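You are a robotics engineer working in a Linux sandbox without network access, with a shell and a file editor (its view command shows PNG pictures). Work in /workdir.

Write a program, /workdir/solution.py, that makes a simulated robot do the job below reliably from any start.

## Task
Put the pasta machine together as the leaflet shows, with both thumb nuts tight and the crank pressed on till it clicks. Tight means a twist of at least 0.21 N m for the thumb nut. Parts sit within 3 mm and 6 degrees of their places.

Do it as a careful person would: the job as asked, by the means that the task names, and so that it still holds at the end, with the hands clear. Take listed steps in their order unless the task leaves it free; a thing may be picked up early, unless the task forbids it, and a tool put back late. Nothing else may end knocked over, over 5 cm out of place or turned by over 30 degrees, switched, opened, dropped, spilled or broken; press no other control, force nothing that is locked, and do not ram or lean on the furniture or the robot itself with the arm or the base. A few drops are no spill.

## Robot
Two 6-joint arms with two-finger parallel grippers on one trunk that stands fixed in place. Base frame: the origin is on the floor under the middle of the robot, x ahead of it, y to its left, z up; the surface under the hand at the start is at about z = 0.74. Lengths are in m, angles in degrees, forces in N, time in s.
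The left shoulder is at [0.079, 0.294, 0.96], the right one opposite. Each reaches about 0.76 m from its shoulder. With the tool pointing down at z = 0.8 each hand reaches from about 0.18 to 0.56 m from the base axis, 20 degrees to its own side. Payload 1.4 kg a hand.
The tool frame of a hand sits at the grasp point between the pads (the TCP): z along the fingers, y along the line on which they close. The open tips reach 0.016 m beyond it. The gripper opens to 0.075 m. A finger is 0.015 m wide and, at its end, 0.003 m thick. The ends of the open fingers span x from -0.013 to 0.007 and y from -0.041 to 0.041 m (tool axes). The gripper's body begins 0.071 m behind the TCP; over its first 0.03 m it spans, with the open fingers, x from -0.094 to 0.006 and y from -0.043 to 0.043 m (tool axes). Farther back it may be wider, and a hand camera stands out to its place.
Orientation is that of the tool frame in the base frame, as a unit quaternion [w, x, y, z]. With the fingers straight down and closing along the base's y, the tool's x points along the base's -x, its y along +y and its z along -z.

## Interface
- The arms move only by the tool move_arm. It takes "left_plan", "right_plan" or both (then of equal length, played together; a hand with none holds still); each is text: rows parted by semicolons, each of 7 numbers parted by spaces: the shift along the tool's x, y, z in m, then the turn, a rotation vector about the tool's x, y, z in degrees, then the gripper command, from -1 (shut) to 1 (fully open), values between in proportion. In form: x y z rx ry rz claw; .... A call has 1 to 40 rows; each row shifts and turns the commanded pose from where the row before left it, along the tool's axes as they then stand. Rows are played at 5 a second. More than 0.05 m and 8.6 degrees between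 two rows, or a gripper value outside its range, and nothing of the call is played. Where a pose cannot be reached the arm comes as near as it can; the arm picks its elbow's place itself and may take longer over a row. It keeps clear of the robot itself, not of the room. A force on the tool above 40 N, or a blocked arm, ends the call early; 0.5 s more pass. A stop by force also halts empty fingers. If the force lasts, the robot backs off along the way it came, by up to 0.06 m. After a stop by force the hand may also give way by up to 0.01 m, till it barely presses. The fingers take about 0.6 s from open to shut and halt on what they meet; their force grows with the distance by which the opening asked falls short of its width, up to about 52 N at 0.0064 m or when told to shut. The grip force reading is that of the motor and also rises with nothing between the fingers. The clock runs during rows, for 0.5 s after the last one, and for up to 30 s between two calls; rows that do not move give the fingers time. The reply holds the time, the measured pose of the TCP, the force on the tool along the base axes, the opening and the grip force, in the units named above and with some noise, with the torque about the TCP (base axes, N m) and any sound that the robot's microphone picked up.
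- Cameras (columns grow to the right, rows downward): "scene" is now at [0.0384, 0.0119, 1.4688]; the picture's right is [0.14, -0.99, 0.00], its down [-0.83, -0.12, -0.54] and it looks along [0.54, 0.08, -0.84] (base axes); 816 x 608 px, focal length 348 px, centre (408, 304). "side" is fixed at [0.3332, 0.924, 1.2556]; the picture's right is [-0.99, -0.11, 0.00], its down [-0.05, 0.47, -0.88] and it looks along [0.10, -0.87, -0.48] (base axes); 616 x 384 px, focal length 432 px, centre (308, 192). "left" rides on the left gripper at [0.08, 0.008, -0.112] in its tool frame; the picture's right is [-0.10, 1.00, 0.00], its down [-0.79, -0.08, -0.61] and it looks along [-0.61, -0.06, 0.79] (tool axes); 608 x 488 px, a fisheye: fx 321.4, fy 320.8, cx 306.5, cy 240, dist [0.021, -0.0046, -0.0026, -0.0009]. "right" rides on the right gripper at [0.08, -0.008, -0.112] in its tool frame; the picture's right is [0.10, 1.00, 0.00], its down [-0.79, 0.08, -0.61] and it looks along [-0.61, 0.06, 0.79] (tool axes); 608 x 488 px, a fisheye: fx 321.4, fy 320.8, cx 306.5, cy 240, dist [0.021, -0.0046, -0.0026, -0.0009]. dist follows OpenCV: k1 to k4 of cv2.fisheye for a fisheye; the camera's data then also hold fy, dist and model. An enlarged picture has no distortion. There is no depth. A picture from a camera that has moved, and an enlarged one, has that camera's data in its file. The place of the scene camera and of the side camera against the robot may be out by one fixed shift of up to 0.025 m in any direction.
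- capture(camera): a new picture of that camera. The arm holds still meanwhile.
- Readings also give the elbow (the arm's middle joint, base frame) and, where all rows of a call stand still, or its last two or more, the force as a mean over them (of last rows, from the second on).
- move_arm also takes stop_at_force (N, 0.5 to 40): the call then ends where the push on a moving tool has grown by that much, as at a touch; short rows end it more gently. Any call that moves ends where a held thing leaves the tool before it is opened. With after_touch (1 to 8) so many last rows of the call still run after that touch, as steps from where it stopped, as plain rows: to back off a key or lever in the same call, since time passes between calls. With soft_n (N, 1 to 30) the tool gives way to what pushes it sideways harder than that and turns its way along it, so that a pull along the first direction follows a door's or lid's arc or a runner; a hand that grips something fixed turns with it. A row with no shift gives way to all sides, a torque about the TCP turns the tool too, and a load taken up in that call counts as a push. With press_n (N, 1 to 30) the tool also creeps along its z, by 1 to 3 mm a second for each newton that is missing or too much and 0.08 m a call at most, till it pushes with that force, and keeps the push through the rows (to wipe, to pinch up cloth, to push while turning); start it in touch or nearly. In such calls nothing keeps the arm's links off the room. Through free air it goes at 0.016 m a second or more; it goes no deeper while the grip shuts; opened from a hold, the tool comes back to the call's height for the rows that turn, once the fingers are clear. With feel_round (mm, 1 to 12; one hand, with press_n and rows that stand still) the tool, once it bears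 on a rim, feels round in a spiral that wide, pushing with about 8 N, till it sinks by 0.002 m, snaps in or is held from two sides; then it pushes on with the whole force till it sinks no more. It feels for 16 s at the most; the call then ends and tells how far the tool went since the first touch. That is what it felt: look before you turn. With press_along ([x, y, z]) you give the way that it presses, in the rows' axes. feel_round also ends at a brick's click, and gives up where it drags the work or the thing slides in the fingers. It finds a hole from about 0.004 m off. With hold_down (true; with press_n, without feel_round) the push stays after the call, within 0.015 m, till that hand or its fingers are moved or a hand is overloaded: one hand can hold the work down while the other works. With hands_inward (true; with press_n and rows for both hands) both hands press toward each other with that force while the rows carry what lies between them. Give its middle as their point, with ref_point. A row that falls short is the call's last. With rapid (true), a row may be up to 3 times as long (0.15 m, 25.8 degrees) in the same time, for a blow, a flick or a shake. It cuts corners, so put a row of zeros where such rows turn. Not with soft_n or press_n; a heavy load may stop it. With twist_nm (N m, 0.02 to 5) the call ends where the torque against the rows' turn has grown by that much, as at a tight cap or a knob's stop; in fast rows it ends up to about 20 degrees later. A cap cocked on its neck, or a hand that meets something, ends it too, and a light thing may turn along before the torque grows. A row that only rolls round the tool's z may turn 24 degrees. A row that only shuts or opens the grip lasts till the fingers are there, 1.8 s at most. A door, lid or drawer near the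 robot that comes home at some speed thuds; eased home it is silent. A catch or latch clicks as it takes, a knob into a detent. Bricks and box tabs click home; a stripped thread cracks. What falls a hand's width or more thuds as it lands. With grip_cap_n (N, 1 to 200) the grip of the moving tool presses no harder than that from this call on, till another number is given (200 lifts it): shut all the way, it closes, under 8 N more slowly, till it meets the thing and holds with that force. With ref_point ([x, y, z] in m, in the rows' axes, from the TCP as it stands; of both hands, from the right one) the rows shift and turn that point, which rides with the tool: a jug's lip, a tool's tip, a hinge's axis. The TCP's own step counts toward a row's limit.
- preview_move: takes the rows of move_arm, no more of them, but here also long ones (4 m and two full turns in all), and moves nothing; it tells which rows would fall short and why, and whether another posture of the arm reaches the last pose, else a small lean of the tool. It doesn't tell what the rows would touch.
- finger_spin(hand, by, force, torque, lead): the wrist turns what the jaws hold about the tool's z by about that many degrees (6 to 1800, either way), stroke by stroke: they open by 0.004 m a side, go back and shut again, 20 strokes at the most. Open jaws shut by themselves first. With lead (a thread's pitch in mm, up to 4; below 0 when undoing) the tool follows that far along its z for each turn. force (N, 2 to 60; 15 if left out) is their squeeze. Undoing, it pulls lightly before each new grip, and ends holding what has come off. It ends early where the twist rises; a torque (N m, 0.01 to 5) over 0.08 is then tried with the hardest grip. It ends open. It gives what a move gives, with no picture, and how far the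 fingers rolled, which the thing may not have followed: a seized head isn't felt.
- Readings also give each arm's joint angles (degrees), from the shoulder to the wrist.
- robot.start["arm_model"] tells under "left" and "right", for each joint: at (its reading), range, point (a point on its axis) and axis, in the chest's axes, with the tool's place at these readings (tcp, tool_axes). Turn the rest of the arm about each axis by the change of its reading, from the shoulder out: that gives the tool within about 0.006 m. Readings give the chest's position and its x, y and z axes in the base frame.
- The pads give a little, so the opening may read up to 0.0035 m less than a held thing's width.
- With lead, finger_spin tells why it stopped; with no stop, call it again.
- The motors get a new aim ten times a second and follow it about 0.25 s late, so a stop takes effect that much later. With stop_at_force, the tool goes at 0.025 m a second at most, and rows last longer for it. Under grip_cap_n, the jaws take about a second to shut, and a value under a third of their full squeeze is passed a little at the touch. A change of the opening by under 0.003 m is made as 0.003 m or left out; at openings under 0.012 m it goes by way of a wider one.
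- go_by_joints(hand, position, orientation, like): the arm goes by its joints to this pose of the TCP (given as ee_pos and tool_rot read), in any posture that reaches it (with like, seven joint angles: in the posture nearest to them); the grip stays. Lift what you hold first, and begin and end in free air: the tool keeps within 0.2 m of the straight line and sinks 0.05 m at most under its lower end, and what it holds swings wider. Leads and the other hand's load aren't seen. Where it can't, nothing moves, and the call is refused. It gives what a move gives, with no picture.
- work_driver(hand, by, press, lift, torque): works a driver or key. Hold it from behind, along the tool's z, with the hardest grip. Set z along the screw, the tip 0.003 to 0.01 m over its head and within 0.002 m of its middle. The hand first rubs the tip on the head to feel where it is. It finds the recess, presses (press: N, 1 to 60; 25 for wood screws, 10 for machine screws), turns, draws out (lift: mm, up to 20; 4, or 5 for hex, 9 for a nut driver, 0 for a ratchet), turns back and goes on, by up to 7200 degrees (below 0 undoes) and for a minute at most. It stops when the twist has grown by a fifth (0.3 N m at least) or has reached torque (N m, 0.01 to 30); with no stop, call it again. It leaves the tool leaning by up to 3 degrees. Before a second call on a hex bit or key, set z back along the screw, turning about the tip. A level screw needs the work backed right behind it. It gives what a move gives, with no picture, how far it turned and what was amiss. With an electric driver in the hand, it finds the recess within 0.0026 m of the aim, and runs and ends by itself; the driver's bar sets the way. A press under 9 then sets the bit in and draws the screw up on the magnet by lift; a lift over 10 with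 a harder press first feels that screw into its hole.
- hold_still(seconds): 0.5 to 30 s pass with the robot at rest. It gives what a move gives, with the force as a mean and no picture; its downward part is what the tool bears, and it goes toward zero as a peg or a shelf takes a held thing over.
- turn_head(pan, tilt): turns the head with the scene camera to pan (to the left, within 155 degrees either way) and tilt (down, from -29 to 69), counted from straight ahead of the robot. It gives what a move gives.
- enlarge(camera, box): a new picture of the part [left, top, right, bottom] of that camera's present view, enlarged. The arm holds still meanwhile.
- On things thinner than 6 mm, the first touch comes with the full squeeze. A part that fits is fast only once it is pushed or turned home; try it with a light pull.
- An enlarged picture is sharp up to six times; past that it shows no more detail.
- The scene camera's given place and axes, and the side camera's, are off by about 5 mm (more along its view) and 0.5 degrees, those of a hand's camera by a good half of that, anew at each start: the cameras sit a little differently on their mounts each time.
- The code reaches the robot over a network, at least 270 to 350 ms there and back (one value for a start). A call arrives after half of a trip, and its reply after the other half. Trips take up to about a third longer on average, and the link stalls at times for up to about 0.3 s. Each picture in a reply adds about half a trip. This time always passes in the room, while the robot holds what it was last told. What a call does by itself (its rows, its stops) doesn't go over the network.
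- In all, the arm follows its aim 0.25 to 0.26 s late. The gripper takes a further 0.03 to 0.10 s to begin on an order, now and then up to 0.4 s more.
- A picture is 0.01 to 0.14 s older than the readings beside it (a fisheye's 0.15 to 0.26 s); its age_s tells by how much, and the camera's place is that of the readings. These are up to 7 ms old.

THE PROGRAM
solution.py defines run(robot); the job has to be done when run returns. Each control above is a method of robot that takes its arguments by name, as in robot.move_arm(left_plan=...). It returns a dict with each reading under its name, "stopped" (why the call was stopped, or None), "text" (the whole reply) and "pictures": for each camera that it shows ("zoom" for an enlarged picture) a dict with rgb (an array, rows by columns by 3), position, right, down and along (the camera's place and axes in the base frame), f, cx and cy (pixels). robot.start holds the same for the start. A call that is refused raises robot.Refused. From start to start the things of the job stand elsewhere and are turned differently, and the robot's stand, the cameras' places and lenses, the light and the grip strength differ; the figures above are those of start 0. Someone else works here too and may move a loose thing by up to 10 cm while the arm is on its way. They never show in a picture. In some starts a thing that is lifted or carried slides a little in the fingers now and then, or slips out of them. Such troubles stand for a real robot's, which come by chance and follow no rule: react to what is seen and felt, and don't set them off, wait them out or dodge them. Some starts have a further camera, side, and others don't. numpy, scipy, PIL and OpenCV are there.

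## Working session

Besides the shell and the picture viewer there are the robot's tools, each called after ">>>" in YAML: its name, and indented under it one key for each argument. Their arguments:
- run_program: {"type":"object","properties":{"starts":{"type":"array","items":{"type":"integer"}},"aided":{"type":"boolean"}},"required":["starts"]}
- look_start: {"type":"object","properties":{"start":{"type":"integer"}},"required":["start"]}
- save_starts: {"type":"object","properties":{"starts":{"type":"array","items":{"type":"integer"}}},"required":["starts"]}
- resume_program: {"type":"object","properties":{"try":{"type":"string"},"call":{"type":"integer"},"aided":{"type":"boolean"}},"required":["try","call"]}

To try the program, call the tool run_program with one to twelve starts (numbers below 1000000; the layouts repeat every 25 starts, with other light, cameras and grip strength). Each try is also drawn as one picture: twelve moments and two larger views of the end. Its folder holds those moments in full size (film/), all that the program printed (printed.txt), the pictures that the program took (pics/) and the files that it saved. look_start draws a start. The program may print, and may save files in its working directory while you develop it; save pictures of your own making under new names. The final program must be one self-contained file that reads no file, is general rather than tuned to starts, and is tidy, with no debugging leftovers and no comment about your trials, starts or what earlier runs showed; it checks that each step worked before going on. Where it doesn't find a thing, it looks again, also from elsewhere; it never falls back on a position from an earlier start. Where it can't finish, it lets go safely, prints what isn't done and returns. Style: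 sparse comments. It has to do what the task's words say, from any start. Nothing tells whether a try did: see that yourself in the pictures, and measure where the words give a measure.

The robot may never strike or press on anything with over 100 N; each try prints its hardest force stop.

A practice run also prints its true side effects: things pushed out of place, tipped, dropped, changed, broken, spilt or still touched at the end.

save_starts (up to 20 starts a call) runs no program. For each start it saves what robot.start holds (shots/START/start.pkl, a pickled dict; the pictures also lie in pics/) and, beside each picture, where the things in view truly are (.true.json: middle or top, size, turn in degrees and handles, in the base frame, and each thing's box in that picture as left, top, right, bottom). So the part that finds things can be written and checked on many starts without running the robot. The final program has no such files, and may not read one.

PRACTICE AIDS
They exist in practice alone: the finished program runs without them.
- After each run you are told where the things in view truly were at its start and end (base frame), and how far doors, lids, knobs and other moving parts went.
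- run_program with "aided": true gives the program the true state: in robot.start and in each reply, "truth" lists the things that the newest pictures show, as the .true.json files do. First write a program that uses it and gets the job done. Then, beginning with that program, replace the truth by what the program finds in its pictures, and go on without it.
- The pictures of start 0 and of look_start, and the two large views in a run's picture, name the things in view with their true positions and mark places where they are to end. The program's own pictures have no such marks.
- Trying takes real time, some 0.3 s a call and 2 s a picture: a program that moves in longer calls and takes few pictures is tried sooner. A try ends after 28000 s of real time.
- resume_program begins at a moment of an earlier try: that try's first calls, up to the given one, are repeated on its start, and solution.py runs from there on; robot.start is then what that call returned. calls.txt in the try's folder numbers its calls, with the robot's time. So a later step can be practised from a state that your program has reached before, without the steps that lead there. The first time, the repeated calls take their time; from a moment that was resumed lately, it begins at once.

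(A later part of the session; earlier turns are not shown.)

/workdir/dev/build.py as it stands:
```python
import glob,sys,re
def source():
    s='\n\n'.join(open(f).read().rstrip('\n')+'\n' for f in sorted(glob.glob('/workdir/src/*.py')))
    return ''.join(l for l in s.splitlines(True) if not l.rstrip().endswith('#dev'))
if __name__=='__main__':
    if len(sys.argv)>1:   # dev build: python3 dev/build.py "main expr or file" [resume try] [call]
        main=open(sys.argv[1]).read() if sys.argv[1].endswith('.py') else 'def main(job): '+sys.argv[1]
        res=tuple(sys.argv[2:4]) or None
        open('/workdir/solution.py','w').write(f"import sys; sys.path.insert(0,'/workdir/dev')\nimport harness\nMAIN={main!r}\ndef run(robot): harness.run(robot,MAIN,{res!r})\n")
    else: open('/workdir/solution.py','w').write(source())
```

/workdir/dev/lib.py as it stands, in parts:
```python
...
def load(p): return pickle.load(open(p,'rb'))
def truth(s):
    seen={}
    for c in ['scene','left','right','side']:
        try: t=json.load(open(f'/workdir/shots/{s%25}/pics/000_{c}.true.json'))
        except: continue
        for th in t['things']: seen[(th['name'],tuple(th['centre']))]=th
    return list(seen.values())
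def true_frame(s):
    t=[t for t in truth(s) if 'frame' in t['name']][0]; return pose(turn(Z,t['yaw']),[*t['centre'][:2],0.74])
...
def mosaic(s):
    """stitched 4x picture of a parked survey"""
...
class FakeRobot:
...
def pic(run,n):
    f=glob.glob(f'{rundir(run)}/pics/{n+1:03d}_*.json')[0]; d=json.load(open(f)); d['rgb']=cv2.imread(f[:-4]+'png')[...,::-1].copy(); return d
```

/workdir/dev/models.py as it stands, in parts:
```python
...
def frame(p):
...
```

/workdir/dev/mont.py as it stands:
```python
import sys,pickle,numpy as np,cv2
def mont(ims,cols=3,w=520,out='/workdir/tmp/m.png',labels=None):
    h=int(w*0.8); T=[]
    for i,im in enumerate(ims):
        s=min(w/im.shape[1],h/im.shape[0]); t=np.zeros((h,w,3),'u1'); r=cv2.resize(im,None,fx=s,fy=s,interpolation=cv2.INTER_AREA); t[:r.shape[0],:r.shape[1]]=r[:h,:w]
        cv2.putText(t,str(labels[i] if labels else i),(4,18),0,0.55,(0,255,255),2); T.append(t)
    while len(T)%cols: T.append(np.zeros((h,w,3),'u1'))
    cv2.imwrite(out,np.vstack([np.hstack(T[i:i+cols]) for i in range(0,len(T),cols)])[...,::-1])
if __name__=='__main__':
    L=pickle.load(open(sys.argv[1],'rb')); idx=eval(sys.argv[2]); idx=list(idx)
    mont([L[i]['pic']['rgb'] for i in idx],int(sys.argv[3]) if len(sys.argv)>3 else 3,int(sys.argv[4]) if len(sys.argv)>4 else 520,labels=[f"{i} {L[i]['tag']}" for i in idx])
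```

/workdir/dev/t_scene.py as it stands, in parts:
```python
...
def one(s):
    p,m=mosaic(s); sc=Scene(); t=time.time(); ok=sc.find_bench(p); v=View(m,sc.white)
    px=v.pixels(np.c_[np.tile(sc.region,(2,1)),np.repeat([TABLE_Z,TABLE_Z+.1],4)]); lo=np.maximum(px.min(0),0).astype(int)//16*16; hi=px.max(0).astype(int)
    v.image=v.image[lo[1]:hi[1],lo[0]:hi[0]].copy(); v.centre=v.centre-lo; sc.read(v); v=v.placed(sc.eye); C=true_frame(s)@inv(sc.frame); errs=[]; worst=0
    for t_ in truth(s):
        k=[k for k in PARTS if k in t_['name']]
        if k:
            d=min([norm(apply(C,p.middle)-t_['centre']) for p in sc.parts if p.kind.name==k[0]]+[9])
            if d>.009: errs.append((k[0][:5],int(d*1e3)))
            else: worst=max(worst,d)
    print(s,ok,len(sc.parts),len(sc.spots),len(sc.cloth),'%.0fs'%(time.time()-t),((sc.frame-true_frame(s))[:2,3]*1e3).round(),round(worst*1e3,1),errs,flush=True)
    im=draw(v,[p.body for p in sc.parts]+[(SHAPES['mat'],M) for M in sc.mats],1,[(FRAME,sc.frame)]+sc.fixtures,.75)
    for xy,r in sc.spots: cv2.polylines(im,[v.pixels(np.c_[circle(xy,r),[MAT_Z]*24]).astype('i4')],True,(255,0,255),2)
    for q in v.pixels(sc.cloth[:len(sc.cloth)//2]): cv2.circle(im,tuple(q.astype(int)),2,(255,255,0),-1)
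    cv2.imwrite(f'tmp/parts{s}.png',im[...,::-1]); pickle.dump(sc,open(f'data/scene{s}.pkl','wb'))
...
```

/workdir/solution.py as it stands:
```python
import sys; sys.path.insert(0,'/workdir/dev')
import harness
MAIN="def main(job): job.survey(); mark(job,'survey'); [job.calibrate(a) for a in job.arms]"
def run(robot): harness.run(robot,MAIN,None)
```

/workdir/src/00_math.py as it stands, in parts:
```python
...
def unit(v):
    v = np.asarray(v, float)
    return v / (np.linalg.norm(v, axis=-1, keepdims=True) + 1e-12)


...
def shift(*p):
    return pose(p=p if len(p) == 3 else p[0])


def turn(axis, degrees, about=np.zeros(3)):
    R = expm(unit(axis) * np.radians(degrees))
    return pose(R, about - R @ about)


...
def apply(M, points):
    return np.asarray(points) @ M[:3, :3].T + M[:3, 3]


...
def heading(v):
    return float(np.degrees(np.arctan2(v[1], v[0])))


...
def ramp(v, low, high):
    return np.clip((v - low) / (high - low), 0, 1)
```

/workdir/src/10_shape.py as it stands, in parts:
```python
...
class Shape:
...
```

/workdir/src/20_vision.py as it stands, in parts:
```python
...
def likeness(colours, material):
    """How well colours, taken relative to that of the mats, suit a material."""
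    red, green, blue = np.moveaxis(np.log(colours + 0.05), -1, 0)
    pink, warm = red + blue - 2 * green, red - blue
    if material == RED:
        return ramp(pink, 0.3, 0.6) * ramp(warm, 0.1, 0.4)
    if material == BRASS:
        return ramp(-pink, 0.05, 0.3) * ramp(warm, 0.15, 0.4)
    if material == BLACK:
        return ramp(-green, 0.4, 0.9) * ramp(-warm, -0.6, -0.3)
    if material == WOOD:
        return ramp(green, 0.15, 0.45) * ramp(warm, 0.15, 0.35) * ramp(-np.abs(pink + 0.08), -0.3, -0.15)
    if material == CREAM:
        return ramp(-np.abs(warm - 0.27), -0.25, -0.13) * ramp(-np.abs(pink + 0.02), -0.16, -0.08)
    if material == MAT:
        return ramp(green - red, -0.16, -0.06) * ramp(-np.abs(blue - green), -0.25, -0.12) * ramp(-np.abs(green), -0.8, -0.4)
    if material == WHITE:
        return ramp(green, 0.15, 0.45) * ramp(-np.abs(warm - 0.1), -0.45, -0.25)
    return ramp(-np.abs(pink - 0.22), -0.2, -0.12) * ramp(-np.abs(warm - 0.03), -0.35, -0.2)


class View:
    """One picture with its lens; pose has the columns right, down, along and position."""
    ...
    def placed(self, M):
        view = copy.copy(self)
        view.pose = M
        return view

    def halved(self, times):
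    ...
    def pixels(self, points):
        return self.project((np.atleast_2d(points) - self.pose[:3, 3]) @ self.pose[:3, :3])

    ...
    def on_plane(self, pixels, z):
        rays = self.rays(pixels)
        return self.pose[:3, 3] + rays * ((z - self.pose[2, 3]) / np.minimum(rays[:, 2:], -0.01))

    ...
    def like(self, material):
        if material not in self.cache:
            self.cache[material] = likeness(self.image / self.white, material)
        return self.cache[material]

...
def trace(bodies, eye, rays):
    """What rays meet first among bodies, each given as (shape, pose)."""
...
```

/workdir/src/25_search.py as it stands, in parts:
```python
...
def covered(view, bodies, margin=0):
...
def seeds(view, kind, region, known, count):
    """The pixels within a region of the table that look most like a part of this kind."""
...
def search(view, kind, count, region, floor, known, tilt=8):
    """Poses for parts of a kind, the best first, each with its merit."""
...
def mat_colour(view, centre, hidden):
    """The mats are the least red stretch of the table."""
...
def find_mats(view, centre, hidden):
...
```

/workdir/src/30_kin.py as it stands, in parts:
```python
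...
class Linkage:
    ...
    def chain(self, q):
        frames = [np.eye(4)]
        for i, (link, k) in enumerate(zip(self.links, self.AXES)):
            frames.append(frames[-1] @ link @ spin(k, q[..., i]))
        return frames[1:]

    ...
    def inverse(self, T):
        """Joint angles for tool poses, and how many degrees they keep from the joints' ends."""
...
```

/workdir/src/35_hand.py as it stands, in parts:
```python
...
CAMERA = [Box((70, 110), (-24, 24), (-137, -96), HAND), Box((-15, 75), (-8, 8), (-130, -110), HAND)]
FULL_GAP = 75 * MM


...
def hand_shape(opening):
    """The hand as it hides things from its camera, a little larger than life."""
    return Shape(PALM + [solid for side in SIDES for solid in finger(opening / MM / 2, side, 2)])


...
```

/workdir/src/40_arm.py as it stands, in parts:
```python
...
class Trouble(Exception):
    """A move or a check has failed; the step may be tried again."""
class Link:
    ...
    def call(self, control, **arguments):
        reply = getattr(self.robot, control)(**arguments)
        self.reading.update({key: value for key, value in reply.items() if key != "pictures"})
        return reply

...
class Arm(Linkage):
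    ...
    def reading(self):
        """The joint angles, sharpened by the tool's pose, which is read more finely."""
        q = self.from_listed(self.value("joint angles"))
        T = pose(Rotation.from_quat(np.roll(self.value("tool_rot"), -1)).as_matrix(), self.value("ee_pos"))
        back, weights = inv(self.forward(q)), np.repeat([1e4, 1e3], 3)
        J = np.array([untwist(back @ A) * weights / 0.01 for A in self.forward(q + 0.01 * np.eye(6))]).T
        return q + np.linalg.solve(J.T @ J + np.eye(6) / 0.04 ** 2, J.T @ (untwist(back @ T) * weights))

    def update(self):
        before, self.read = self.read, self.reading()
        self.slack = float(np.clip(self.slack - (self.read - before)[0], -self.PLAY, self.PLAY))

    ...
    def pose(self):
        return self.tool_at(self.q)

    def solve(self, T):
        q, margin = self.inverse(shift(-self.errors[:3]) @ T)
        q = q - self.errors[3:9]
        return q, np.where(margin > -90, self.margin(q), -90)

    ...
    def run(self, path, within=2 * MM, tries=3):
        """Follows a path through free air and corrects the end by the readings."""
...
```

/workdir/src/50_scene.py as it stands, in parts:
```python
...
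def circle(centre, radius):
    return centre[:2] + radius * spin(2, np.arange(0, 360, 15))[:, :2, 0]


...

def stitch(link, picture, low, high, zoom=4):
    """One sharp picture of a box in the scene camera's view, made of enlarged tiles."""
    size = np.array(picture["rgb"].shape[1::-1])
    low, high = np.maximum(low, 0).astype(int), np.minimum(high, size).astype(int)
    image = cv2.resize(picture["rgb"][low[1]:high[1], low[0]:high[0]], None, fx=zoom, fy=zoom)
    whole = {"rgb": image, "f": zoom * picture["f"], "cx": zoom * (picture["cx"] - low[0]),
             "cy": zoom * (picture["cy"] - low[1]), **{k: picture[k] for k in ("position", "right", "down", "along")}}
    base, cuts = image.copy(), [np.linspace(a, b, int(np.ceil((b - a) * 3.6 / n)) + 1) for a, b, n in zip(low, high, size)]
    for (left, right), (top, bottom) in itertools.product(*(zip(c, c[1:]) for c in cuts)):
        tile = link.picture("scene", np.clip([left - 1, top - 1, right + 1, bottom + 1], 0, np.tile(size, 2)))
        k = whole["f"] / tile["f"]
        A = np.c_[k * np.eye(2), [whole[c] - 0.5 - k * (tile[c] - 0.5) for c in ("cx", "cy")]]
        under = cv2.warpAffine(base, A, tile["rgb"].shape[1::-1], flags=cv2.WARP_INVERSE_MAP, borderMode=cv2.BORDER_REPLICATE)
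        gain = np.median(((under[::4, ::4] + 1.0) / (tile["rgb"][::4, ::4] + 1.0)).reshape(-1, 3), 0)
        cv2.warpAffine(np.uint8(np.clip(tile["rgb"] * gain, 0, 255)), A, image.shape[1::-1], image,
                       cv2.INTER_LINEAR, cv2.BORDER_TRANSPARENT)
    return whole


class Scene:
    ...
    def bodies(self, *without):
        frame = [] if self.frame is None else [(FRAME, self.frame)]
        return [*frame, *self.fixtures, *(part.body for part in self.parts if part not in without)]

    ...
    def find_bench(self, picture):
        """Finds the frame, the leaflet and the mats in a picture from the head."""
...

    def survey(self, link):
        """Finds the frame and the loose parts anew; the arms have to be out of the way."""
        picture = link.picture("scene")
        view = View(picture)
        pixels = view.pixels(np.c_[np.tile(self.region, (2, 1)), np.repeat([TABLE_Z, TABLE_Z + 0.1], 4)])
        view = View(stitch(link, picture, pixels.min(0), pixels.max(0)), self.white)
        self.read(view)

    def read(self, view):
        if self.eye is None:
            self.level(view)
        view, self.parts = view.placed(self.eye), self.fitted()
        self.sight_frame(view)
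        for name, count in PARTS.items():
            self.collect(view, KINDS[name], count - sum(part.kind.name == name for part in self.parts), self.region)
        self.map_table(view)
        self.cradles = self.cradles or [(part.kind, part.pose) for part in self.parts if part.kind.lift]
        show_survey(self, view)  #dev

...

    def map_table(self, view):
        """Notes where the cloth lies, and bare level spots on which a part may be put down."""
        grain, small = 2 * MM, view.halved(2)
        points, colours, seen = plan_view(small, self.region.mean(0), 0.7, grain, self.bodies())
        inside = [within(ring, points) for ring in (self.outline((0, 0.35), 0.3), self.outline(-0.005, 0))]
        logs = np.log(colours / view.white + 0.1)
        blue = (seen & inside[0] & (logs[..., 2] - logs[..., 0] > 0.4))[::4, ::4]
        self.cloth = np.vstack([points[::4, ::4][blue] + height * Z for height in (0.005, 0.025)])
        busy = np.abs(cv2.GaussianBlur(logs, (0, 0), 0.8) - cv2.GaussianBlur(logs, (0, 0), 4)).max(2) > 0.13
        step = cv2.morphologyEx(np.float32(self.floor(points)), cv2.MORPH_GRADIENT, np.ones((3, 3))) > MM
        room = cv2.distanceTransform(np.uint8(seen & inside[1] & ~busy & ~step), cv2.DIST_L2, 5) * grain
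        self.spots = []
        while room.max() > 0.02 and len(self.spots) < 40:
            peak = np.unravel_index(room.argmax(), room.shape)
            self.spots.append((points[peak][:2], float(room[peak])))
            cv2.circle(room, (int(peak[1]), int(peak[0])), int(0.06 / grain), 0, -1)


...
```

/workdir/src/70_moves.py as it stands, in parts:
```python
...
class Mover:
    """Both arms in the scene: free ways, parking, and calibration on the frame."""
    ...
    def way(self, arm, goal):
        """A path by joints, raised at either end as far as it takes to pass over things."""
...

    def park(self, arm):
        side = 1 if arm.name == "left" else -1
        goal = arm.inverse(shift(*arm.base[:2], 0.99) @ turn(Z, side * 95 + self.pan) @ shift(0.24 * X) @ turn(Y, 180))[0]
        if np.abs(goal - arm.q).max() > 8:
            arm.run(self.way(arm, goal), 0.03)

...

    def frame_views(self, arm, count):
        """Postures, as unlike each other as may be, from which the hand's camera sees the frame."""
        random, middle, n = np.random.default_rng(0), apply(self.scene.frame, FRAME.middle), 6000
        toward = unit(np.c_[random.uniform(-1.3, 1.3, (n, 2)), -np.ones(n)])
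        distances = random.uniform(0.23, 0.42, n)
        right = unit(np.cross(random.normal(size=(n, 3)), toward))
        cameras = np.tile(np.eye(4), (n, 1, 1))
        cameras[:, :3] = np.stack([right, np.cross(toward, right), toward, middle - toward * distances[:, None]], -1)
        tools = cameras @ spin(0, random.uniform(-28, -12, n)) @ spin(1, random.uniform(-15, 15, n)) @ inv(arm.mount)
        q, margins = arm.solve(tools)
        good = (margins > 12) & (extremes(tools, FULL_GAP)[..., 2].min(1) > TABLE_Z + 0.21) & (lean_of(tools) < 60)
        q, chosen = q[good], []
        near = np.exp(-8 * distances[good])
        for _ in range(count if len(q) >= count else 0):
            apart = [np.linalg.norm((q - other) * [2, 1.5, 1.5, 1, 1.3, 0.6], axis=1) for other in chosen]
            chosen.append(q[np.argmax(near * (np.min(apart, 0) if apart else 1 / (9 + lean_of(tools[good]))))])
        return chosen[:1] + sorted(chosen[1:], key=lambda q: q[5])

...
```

View /workdir/tmp/m.png

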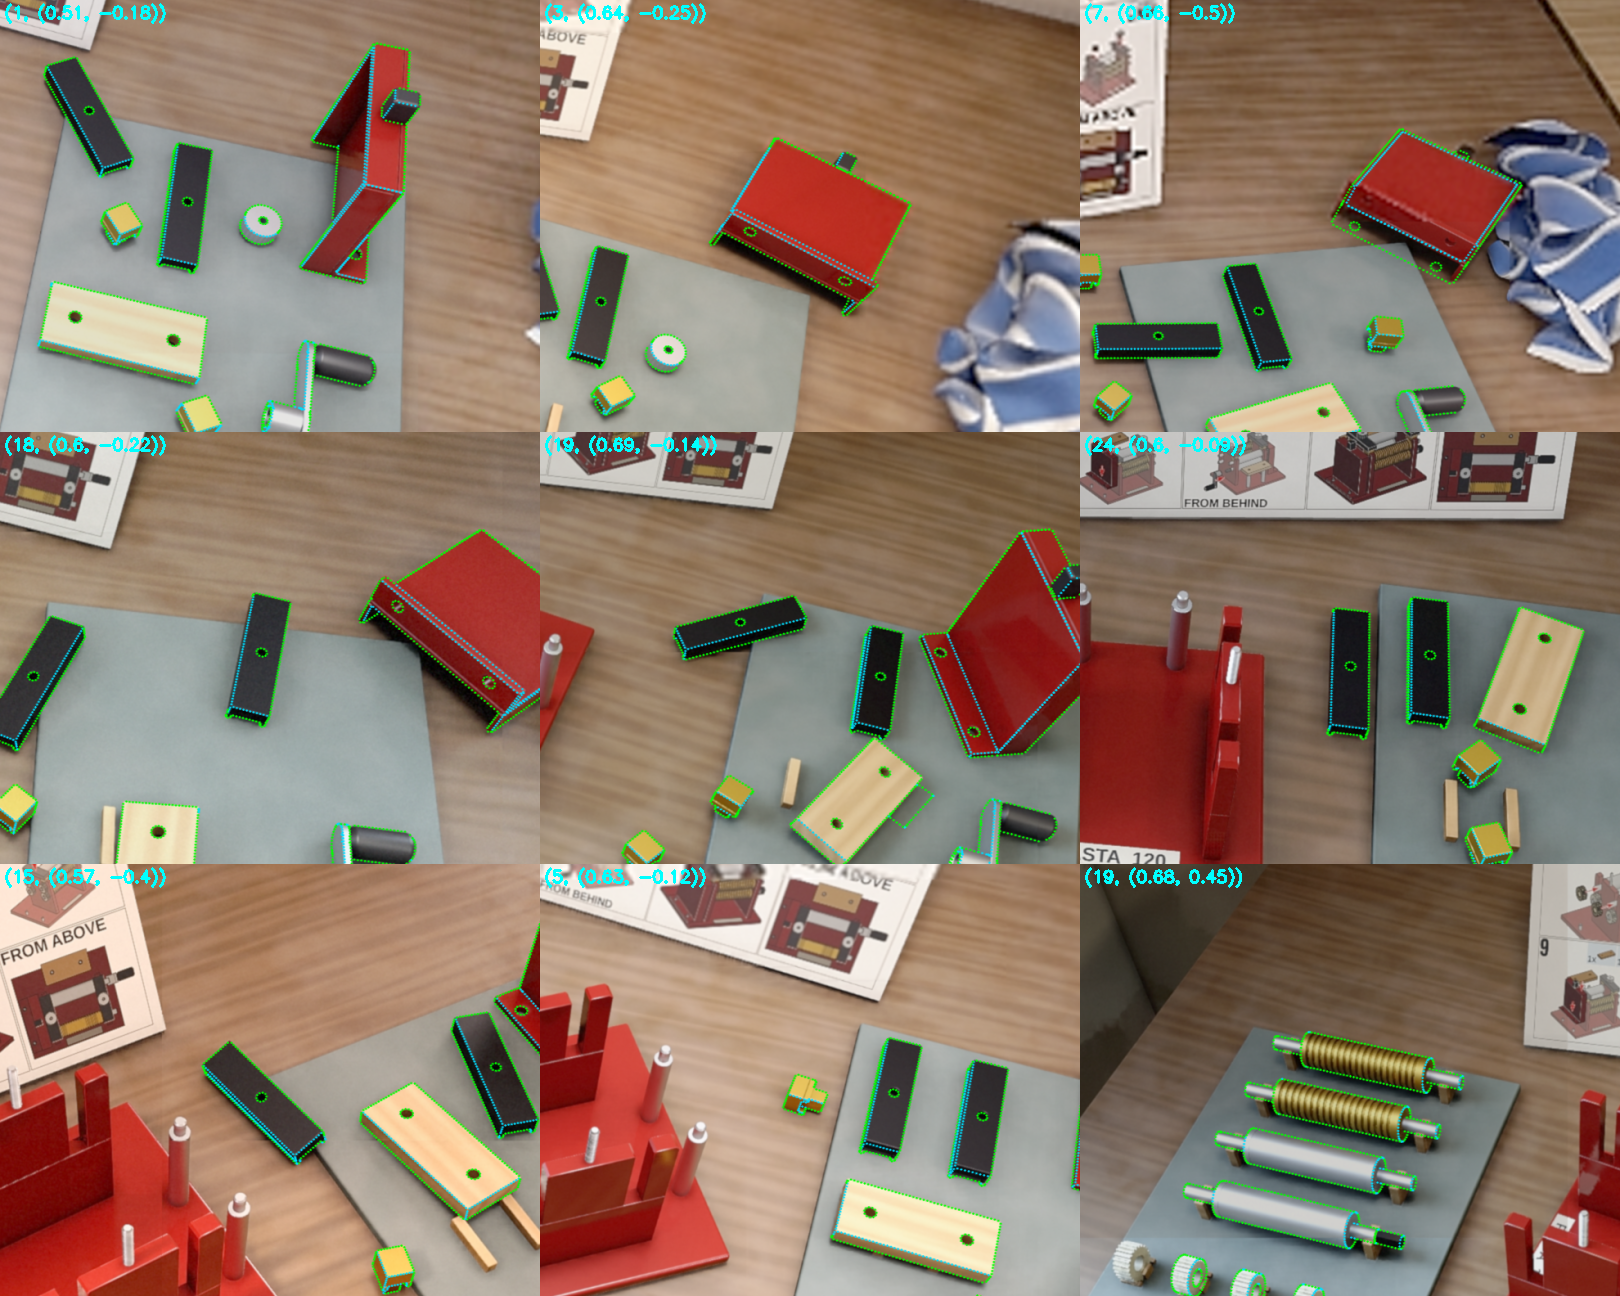

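```bash
cd /workdir/dev; python3 - <<'E'
from lib import *
ims=[]
for s in (0,4,23):
    p=pic(f'014_start{s}',3); v=View(p); c=v.on_plane(v.centre,MAT_Z)[0,:2]; v.white=mat_colour(v,c,[STAND]); print(v.white)
    print([(m,M[:2,3]) for m,M in search(v,KINDS['frame'],1,circle(c,.6),lambda xy:TABLE_Z,[STAND],2)], list(seeds(v,KINDS['frame'],circle(c,.6),[STAND],3)))
    ims.append(p['rgb'])
mont(ims,2,816)
E
```

```text
[ 95.1467 102.1633  98.051 ]
[] []
[65.2646 71.6065 71.9887]
[] []
[119.9627 123.567  117.6548]
[] []
```

View /workdir/tmp/m.png

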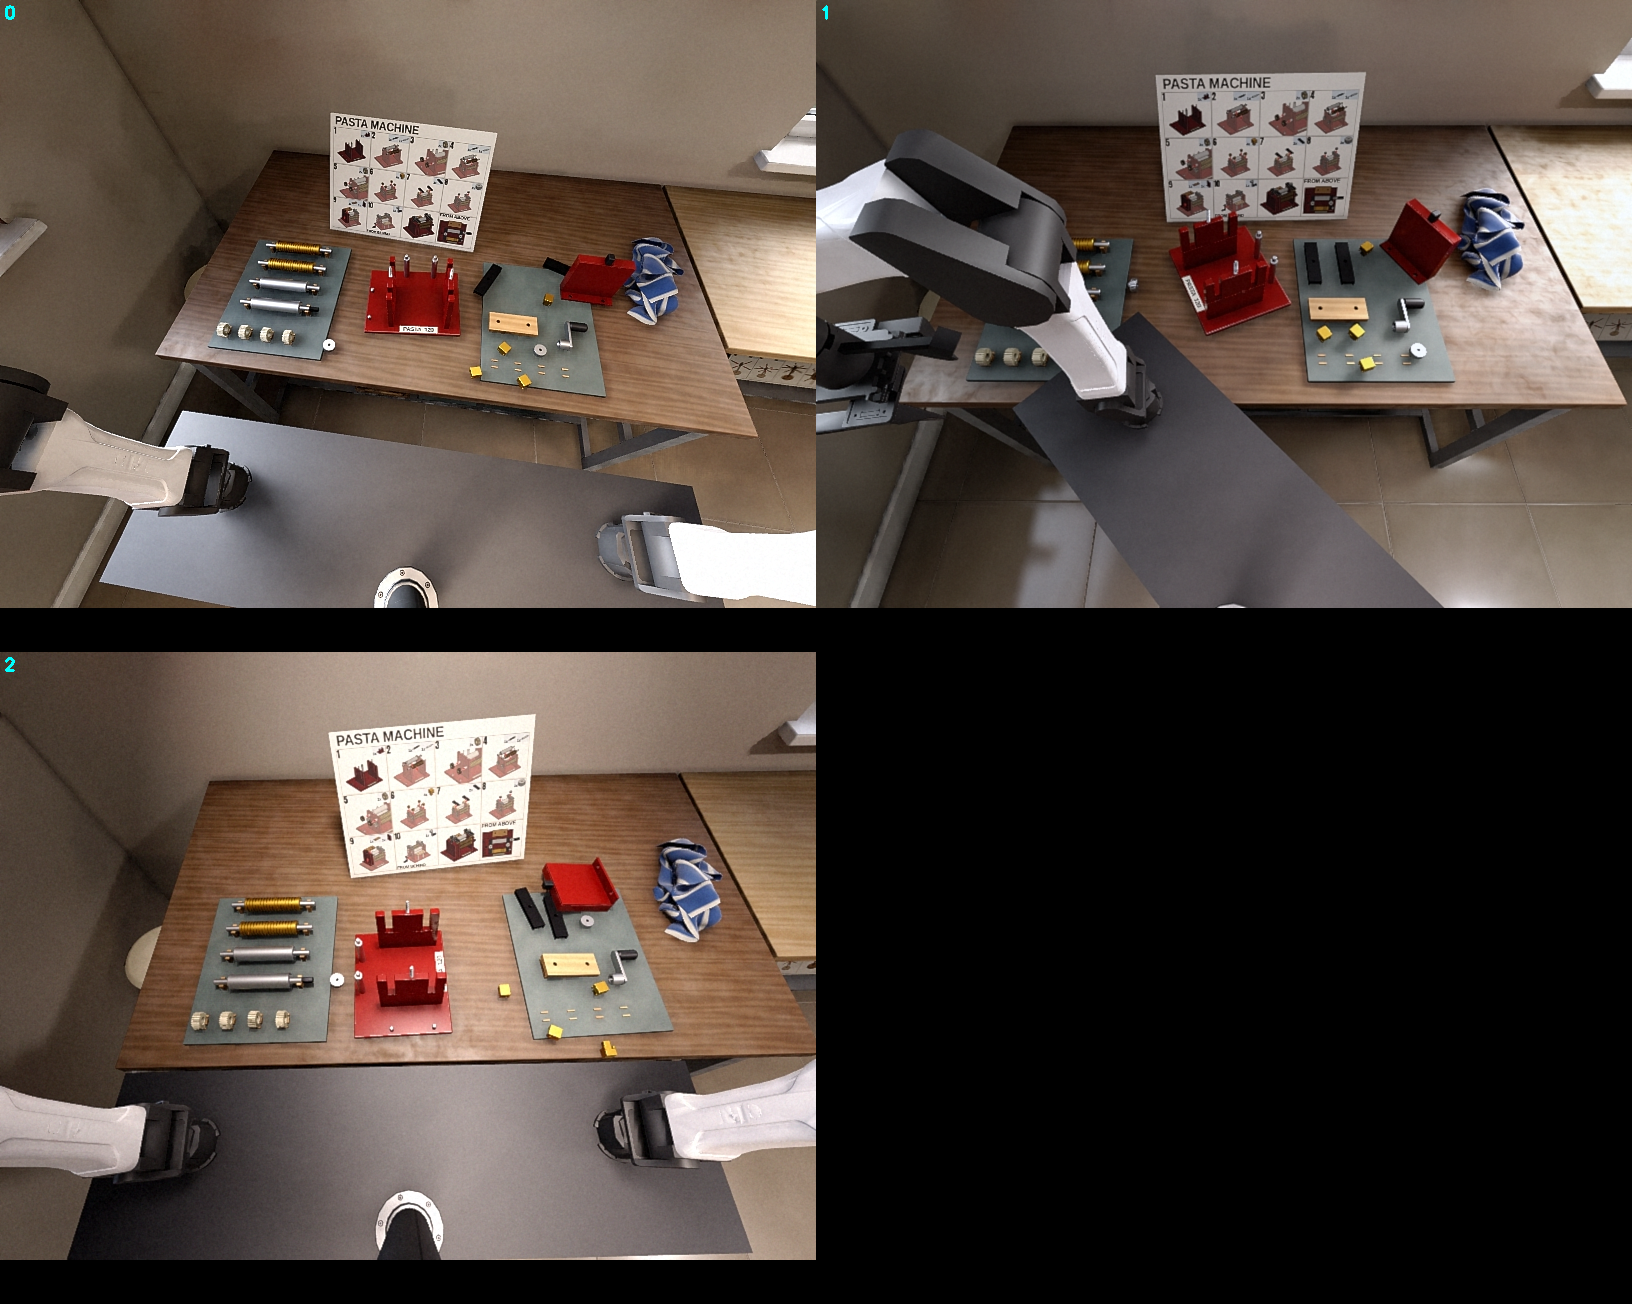

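```bash
cd /workdir/dev; python3 - <<'E'
from lib import *
p=pic('014_start0',3); v=View(p); c=v.on_plane(v.centre,MAT_Z)[0,:2]; v.white=mat_colour(v,c,[STAND]); print(c)
print(v.like(RED).max(), covered(v,[STAND]).mean(), KINDS['frame'].girth, KINDS['frame'].colour)
r=circle(c,.6); print(v.pixels(np.c_[r,np.full(24,MAT_Z)])[::4])
p,m=mosaic(0); sc=Scene(); print(sc.find_bench(p))
E
ls -la ../src; grep -n "STAND\b" ../src/*.py | head -20
```

```text
[0.4975 0.0763]
1.0 0.1928030669504644 0.187 0
[[432.1524 155.7362]
 [251.4887 201.0784]
 [143.603  393.2094]
 [353.1678 629.1612]
 [658.5766 468.332 ]
 [605.6716 236.1334]]
False
total 108
drwxr-xr-x  2 agent agent  4096 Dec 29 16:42 .
drwxr-xr-x 10 agent agent  4096 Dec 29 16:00 ..
-rw-r--r--  1 agent agent  2122 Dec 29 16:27 00_math.py
-rw-r--r--  1 agent agent  9215 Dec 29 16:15 10_shape.py
-rw-r--r--  1 agent agent  5653 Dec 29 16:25 15_parts.py
-rw-r--r--  1 agent agent 13326 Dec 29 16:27 20_vision.py
-rw-r--r--  1 agent agent  6968 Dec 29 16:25 25_search.py
-rw-r--r--  1 agent agent  3247 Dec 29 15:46 30_kin.py
-rw-r--r--  1 agent agent  3169 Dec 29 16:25 35_hand.py
-rw-r--r--  1 agent agent  7671 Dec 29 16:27 40_arm.py
-rw-r--r--  1 agent agent  9828 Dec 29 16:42 50_scene.py
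-rw-r--r--  1 agent agent  4164 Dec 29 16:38 60_grips.py
-rw-r--r--  1 agent agent  7180 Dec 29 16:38 65_plan.py
-rw-r--r--  1 agent agent  7236 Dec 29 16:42 70_moves.py
../src/50_scene.py:5:FRAME, STAND = SHAPES["frame"], (SHAPES["stand"], np.eye(4))
../src/50_scene.py:59:        self.mats, self.fixtures, self.parts, self.phantoms = [], [STAND], [], []
../src/50_scene.py:90:        view.white = self.white = mat_colour(view, centre, [STAND])
../src/50_scene.py:91:        frames = search(view, KINDS["frame"], 1, circle(centre, 0.6), lambda xy: TABLE_Z, [STAND], 2)
../src/50_scene.py:94:        self.frame, self.fixtures = levelled(frames[0][1]), [STAND]
../src/50_scene.py:118:            return fit(right, shape, M, (4, 4, 0.3, 0.2, 0.2, 1), [STAND, (FRAME, self.frame)], blur).pose
../src/65_plan.py:96:        taken = gather([body for body in scene.bodies(part) if body is not STAND], scene.frame[:3, 3], 0, 1)
```

```bash
cd /workdir/dev; python3 - <<'E'
from lib import *
p=pic('014_start0',3); view=View(p); c=view.on_plane(view.centre,MAT_Z)[0,:2]; view.white=mat_colour(view,c,[STAND]); kind=KINDS['frame']; region=circle(c,.6); known=[STAND]
size = kind.shape.size
ring = view.pixels(np.c_[region, np.full(len(region), MAT_Z)])
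scale = view.scale(view.on_plane(np.array(view.image.shape[1::-1]) / 2, MAT_Z)[0])
level = max(0, int(round(np.log2(size * scale / 45))))
small, width = view.halved(level), size * scale / 2 ** level
free = cv2.fillPoly(np.zeros(small.image.shape[:2], np.uint8), [np.int32(ring.clip(-2e4, 2e4) / 2 ** level)], 1); print(level,free.mean())
free = np.float32(free > covered(small, known, MM)); print(free.mean())
like, girth = small.like(kind.colour), kind.girth * width / size; print(like.max(),girth,like.dtype)
field = (cv2.GaussianBlur(like * free, (0, 0), girth / 3) - 0.8 * cv2.GaussianBlur(like, (0, 0), girth)) * free; print(field.max(),cv2.minMaxLoc(field)); print(np.isnan(like).sum(), view.white.dtype)
print(seeds)
E
```

```text
2 0.39296310629514963
0.24864551
0.0 19.04195107467245 float32
0.0 (0.0, 0.0, (0, 0), (0, 0))
0 float32
<function seeds at 0x7f5c35917c40>
```

```bash
cd /workdir/dev; cat >> lib.py <<'E'
def _copy(s):
    v=View.__new__(View); v.__dict__.update(s.__dict__); return v
View.__copy__=_copy
E
python3 - <<'E'
from lib import *
for s in (0,4,23):
    p=pic(f'014_start{s}',3); sc=Scene(); print(sc.find_bench(p)); v=View(p,sc.white)
    print([m[0] for m in find_mats(v,sc.frame[:2,3],sc.bodies())], [M[:2,3] for M in sc.mats])
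E
```

```text
True
[1.3019053936004639, 1.1882654428482056] [array([ 0.4963, -0.2379]), array([0.491 , 0.3823])]
False
[0.791882336139679, 0.465543657541275] [array([0.5242, 0.1777]), array([0.0942, 0.6172])]
True
[1.2467676401138306, 1.2193496227264404] [array([ 0.4066, -0.3626]), array([0.4057, 0.2713])]
```

```bash
cd /workdir; python3 - <<'E'
s=open('src/35_hand.py').read()
s=s.replace('''FULL_GAP = 75 * MM
''','''LINKS = [Shape([Rod(2, (0, 0), (-100, 35), 62, OTHER)]), Shape([Box((-45, 45), (-55, 55), (-30, 305), OTHER)]),
         Shape([Box((-50, 290), (-55, 55), (-10, 105), OTHER)]), Shape([Box((-30, 115), (-50, 50), (-45, 75), OTHER)])]
FULL_GAP = 75 * MM
''')
open('src/35_hand.py','w').write(s)
s=open('src/40_arm.py').read()
s=s.replace('''    def solve(self, T):''','''    def bodies(self):
        return [*zip(LINKS, self.chain(self.q)), (Shape(hand_shape(self.opening).solids + CAMERA), self.pose)]

    def solve(self, T):''')
open('src/40_arm.py','w').write(s)
s=open('src/50_scene.py').read()
a=s.index('    def survey(self, link):'); b=s.index('    def read(self, view):')
s=s[:a]+s[b:]
s=s.replace('''    def read(self, view):
''','''    def read(self, view, arms):
        """Finds the frame and the loose parts anew in a sharp picture from the head."""
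''')
s=s.replace("for part in self.parts), self.region)\n        self.map_table(view)","for part in self.parts), self.region, arms)\n        self.map_table(view, arms)")
s=s.replace("def map_table(self, view):","def map_table(self, view, arms):").replace("0.7, grain, self.bodies())","0.7, grain, self.bodies() + arms)")
open('src/50_scene.py','w').write(s)
s=open('src/70_moves.py').read()
a=s.index('    def park(self, arm):'); b=s.index('    def frame_views')
s=s[:a]+'''    def park(self, arm, bearing=95, radius=0.24):
        bearing = self.pan + (bearing if arm.name == "left" else -bearing)
        goal = arm.inverse(shift(*arm.base[:2], 0.99) @ turn(Z, bearing) @ shift(radius * X) @ turn(Y, 180))[0]
        if np.abs(goal - arm.q).max() > 8:
            arm.run(self.way(arm, goal), 0.03)

    def overview(self, take):
        """A picture from the head, and the arms in it; an arm that hides the mats is moved and painted out."""
        for arm in self.arms:
            self.park(arm)
        picture, shown = take(), []
        view = View(picture)
        centre = np.mean(self.scene.mats, 0)[:3, 3] if self.scene.mats else view.on_plane(view.centre, MAT_Z)[0]
        grid = np.stack(np.meshgrid(np.linspace(-0.17, 0.17, 12), np.linspace(-0.46, 0.46, 30), [0]), -1).reshape(-1, 3)
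        eye = view.pose[:3, 3]
        rays = unit(centre + apply(turn(Z, self.pan), grid) - eye)
        for arm in self.arms:
            if np.mean(trace(arm.bodies(), eye, rays)[3] >= 0) < 0.08:
                shown += arm.bodies()
                continue
            hidden = covered(view, arm.bodies()) > 0
            self.park(arm, -60, 0.44)
            second = take()["rgb"]
            hidden &= covered(view, arm.bodies()) == 0
            gain = np.median(((picture["rgb"][::8, ::8] + 1.0) / (second[::8, ::8] + 1.0)).reshape(-1, 3), 0)
            picture = {**picture, "rgb": np.where(hidden[..., None], np.uint8(np.clip(second * gain, 0, 255)), picture["rgb"])}
        return picture, shown

    def survey(self):
        scene = self.scene
        if scene.frame is None:
            self.find_bench()
        corners = np.c_[np.tile(scene.region, (2, 1)), np.repeat([TABLE_Z, TABLE_Z + 0.1], 4)]
        picture, arms = self.overview(lambda: stitch(self.link, corners))
        scene.read(View(picture, scene.white), arms)

    def find_bench(self):
        first, tilt = self.link.reading["head pan, tilt"]
        for pan in (0, 0, -20, 20, -45, 45):
            if pan:
                self.link.call("turn_head", pan=first + pan, tilt=tilt)
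            self.pan, self.scene = first + pan, Scene()
            if self.scene.find_bench(self.overview(lambda: self.link.picture("scene"))[0]):
                self.pan = heading(self.scene.bench[:3, 0])
                return
        raise Trouble("the frame and the mats were not found")

'''+s[b:]
open('src/70_moves.py','w').write(s)
s=open('src/50_scene.py').read()
s=s.replace('''def stitch(link, picture, low, high, zoom=4):
    """One sharp picture of a box in the scene camera's view, made of enlarged tiles."""
    size = np.array(picture["rgb"].shape[1::-1])
    low, high = np.maximum(low, 0).astype(int), np.minimum(high, size).astype(int)
''','''def stitch(link, points, zoom=4):
    """One sharp picture from the head of all that lies between some points, made of enlarged tiles."""
    picture = link.picture("scene")
    size, pixels = np.array(picture["rgb"].shape[1::-1]), View(picture).pixels(points)
    low, high = np.maximum(pixels.min(0), 0).astype(int), np.minimum(pixels.max(0), size).astype(int)
''')
open('src/50_scene.py','w').write(s)
E
cd dev; python3 - <<'E'
from lib import *
ims=[]
for s in (4,0):
    m=Mover(FakeRobot(s)); v=View(m.link.robot.start['pictures']['scene']); im=v.image.astype('u1'); c=covered(v,m.arms[0].bodies()+m.arms[1].bodies()); im[c>0,1]=im[c>0,1]//2+100; ims.append(im)
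mont(ims,2,700)
E
```

```text
(no output)
```

View /workdir/tmp/m.png

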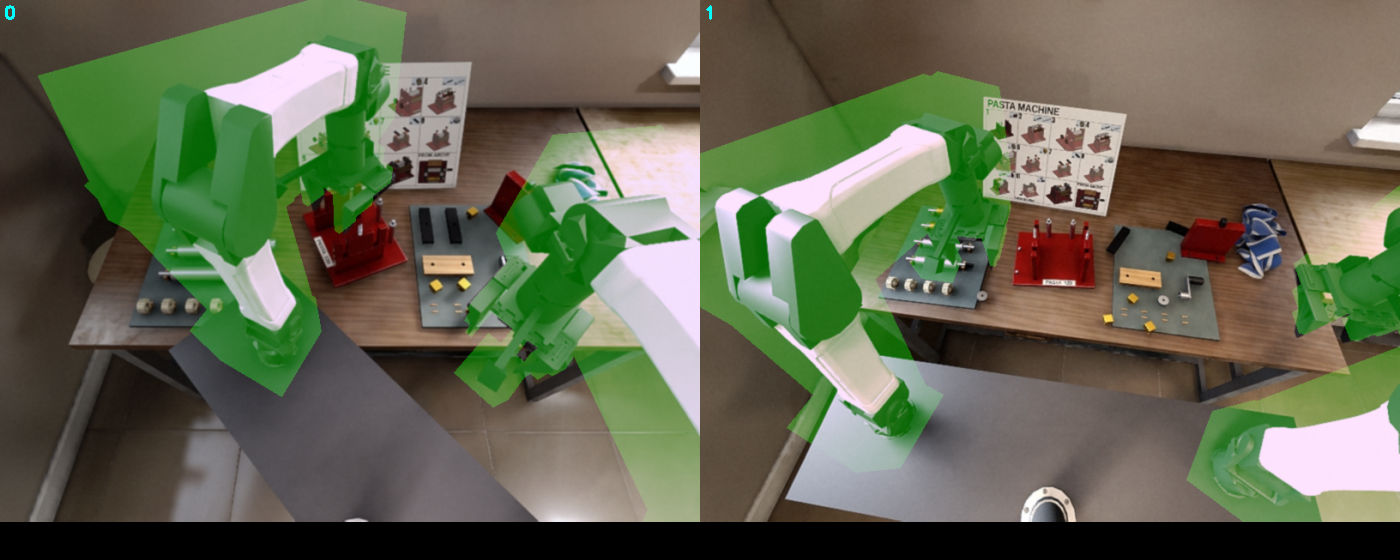

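```bash
cd /workdir; python3 - <<'E'
s=open('src/35_hand.py').read()
a=s.index('LINKS = '); b=s.index('FULL_GAP =')
s=s[:a]+'''LINKS = [Shape([Rod(2, (0, 0), (-100, 25), 42, OTHER)]),
         Shape([Box((-25, 25), (-32, 32), (-20, 180), OTHER), Box((-32, 32), (-44, 44), (180, 295), OTHER)]),
         Shape([Box((-25, 90), (-44, 44), (0, 85), OTHER), Box((90, 275), (-32, 32), (35, 85), OTHER)]),
         Shape([Box((-25, 105), (-38, 38), (-30, 65), OTHER)])]
'''+s[b:]
open('src/35_hand.py','w').write(s)
E
cd dev; python3 - <<'E'
from lib import *
for s in (10,19,0,3,7,12,16,20):
    p,m=mosaic(s); sc=load(f'../data/scene{s}.pkl'); v=View(m,sc.white).placed(sc.eye); C=sc.frame@inv(true_frame(s)); out=[]
    for t in truth(s):
        if t['name']=='gear':
            c=v.pixels(apply(C,t['centre'])+[0,0,.008])[0].astype(int); col=v.image[c[1]-8:c[1]+8,c[0]-6:c[0]+6].reshape(-1,3)/v.white; L=np.log(col+.05)
            out.append(np.median(np.c_[L[:,0]+L[:,2]-2*L[:,1],L[:,0]-L[:,2],L[:,1]],0).round(2).tolist())
    c=v.pixels(apply(sc.frame,(0,0,0))*[1,1,1]+[0.17,0,0])[0].astype(int)
    tb=[]
    for d in ([-.19,0,0],[.2,.1,0],[0,.17,0]):
        c=v.pixels(sc.mats[1][:3,3]+d)[0].astype(int); L=np.log(v.image[c[1]-8:c[1]+8,c[0]-6:c[0]+6].reshape(-1,3)/v.white+.05); tb.append(np.median(np.c_[L[:,0]+L[:,2]-2*L[:,1],L[:,0]-L[:,2],L[:,1]],0).round(2).tolist())
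    c=v.pixels(sc.mats[1][:3,3]+[-.15,0,0])[0].astype(int); L=np.log(v.image[c[1]-8:c[1]+8,c[0]-6:c[0]+6].reshape(-1,3)/v.white+.05)
    f=lambda a:np.array(a).round(2).tolist()
    print(s,f(out[:3]),'mat',f(np.float64(np.median(np.c_[L[:,0]+L[:,2]-2*L[:,1],L[:,0]-L[:,2],L[:,1]],0))),'table',f(tb[:2]))
E
```

```text
10 [[-0.04, 0.2, 0.69], [-0.04, 0.11, 0.8], [-0.05, 0.11, 0.81]] mat [0.02, 0.15, 0.36] table [[0.07, 0.6, 0.27], [0.09, 0.89, -0.29]]
19 [[0.1, 0.08, 0.66], [0.1, 0.08, 0.68], [0.11, 0.08, 0.71]] mat [0.07, -0.14, 0.38] table [[0.17, 0.18, 0.41], [0.18, 0.63, -0.6]]
0 [[0.08, 0.12, 0.64], [0.08, 0.11, 0.64], [0.09, 0.11, 0.68]] mat [0.09, -0.04, 0.29] table [[0.19, 0.24, 0.33], [0.13, 0.67, -0.55]]
3 [[0.04, 0.22, 0.25], [0.04, 0.21, 0.31], [0.04, 0.2, 0.4]] mat [0.05, -0.02, -0.12] table [[0.18, 0.48, -0.25], [0.13, 0.68, -0.42]]
7 [[0.04, 0.24, 0.44], [0.04, 0.22, 0.46], [0.03, 0.23, 0.49]] mat [0.05, 0.04, 0.02] table [[0.15, 0.41, 0.02], [0.12, 0.68, -0.57]]
12 [[0.05, 0.21, 0.31], [0.05, 0.19, 0.38], [0.04, 0.19, 0.4]] mat [0.04, -0.04, -0.04] table [[0.15, 0.37, -0.12], [0.05, 0.69, -0.42]]
16 [[0.01, 0.29, 0.34], [0.01, 0.26, 0.45], [-0.0, 0.26, 0.5]] mat [0.03, 0.01, -0.0] table [[0.09, 0.54, 0.07], [0.03, 0.76, -0.37]]
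20 [[0.01, 0.16, 0.33], [0.03, 0.15, 0.43], [0.02, 0.14, 0.45]] mat [0.03, -0.05, 0.11] table [[0.14, 0.27, 0.1], [0.03, 0.78, -0.42]]
```

```bash
cd /workdir; python3 - <<'E'
s=open('src/20_vision.py').read()
s=s.replace("return ramp(-np.abs(warm - 0.27), -0.25, -0.13) * ramp(-np.abs(pink + 0.02), -0.16, -0.08)","return ramp(-np.abs(warm - 0.22), -0.24, -0.14) * ramp(-np.abs(pink - 0.01), -0.18, -0.1) * ramp(green, -0.5, 0.7)")
open('src/20_vision.py','w').write(s)
s=open('dev/t_scene.py').read()
s=s.replace("sc.read(v)","sc.read(v,[])")
open('dev/t_scene.py','w').write(s)
E
python3 dev/t_scene.py "[10,19,0,3,16,20]"; python3 dev/build.py "job.survey(); mark(job,'survey'); [job.calibrate(a) for a in job.arms]"
```

```text
19 True 19 21 410 13s [ 9. -3.] 7.7 []
10 True 19 23 258 21s [-3.  1.] 5.3 [('gear', 52), ('gear', 104), ('gear', 83)]
0 True 19 26 368 18s [-3.  3.] 6.3 []
3 True 19 23 284 22s [-3.  6.] 4.3 []
16 True 19 23 356 21s [ 2. -0.] 3.8 []
20 True 19 31 384 17s [ 8. -1.] 3.3 []
```

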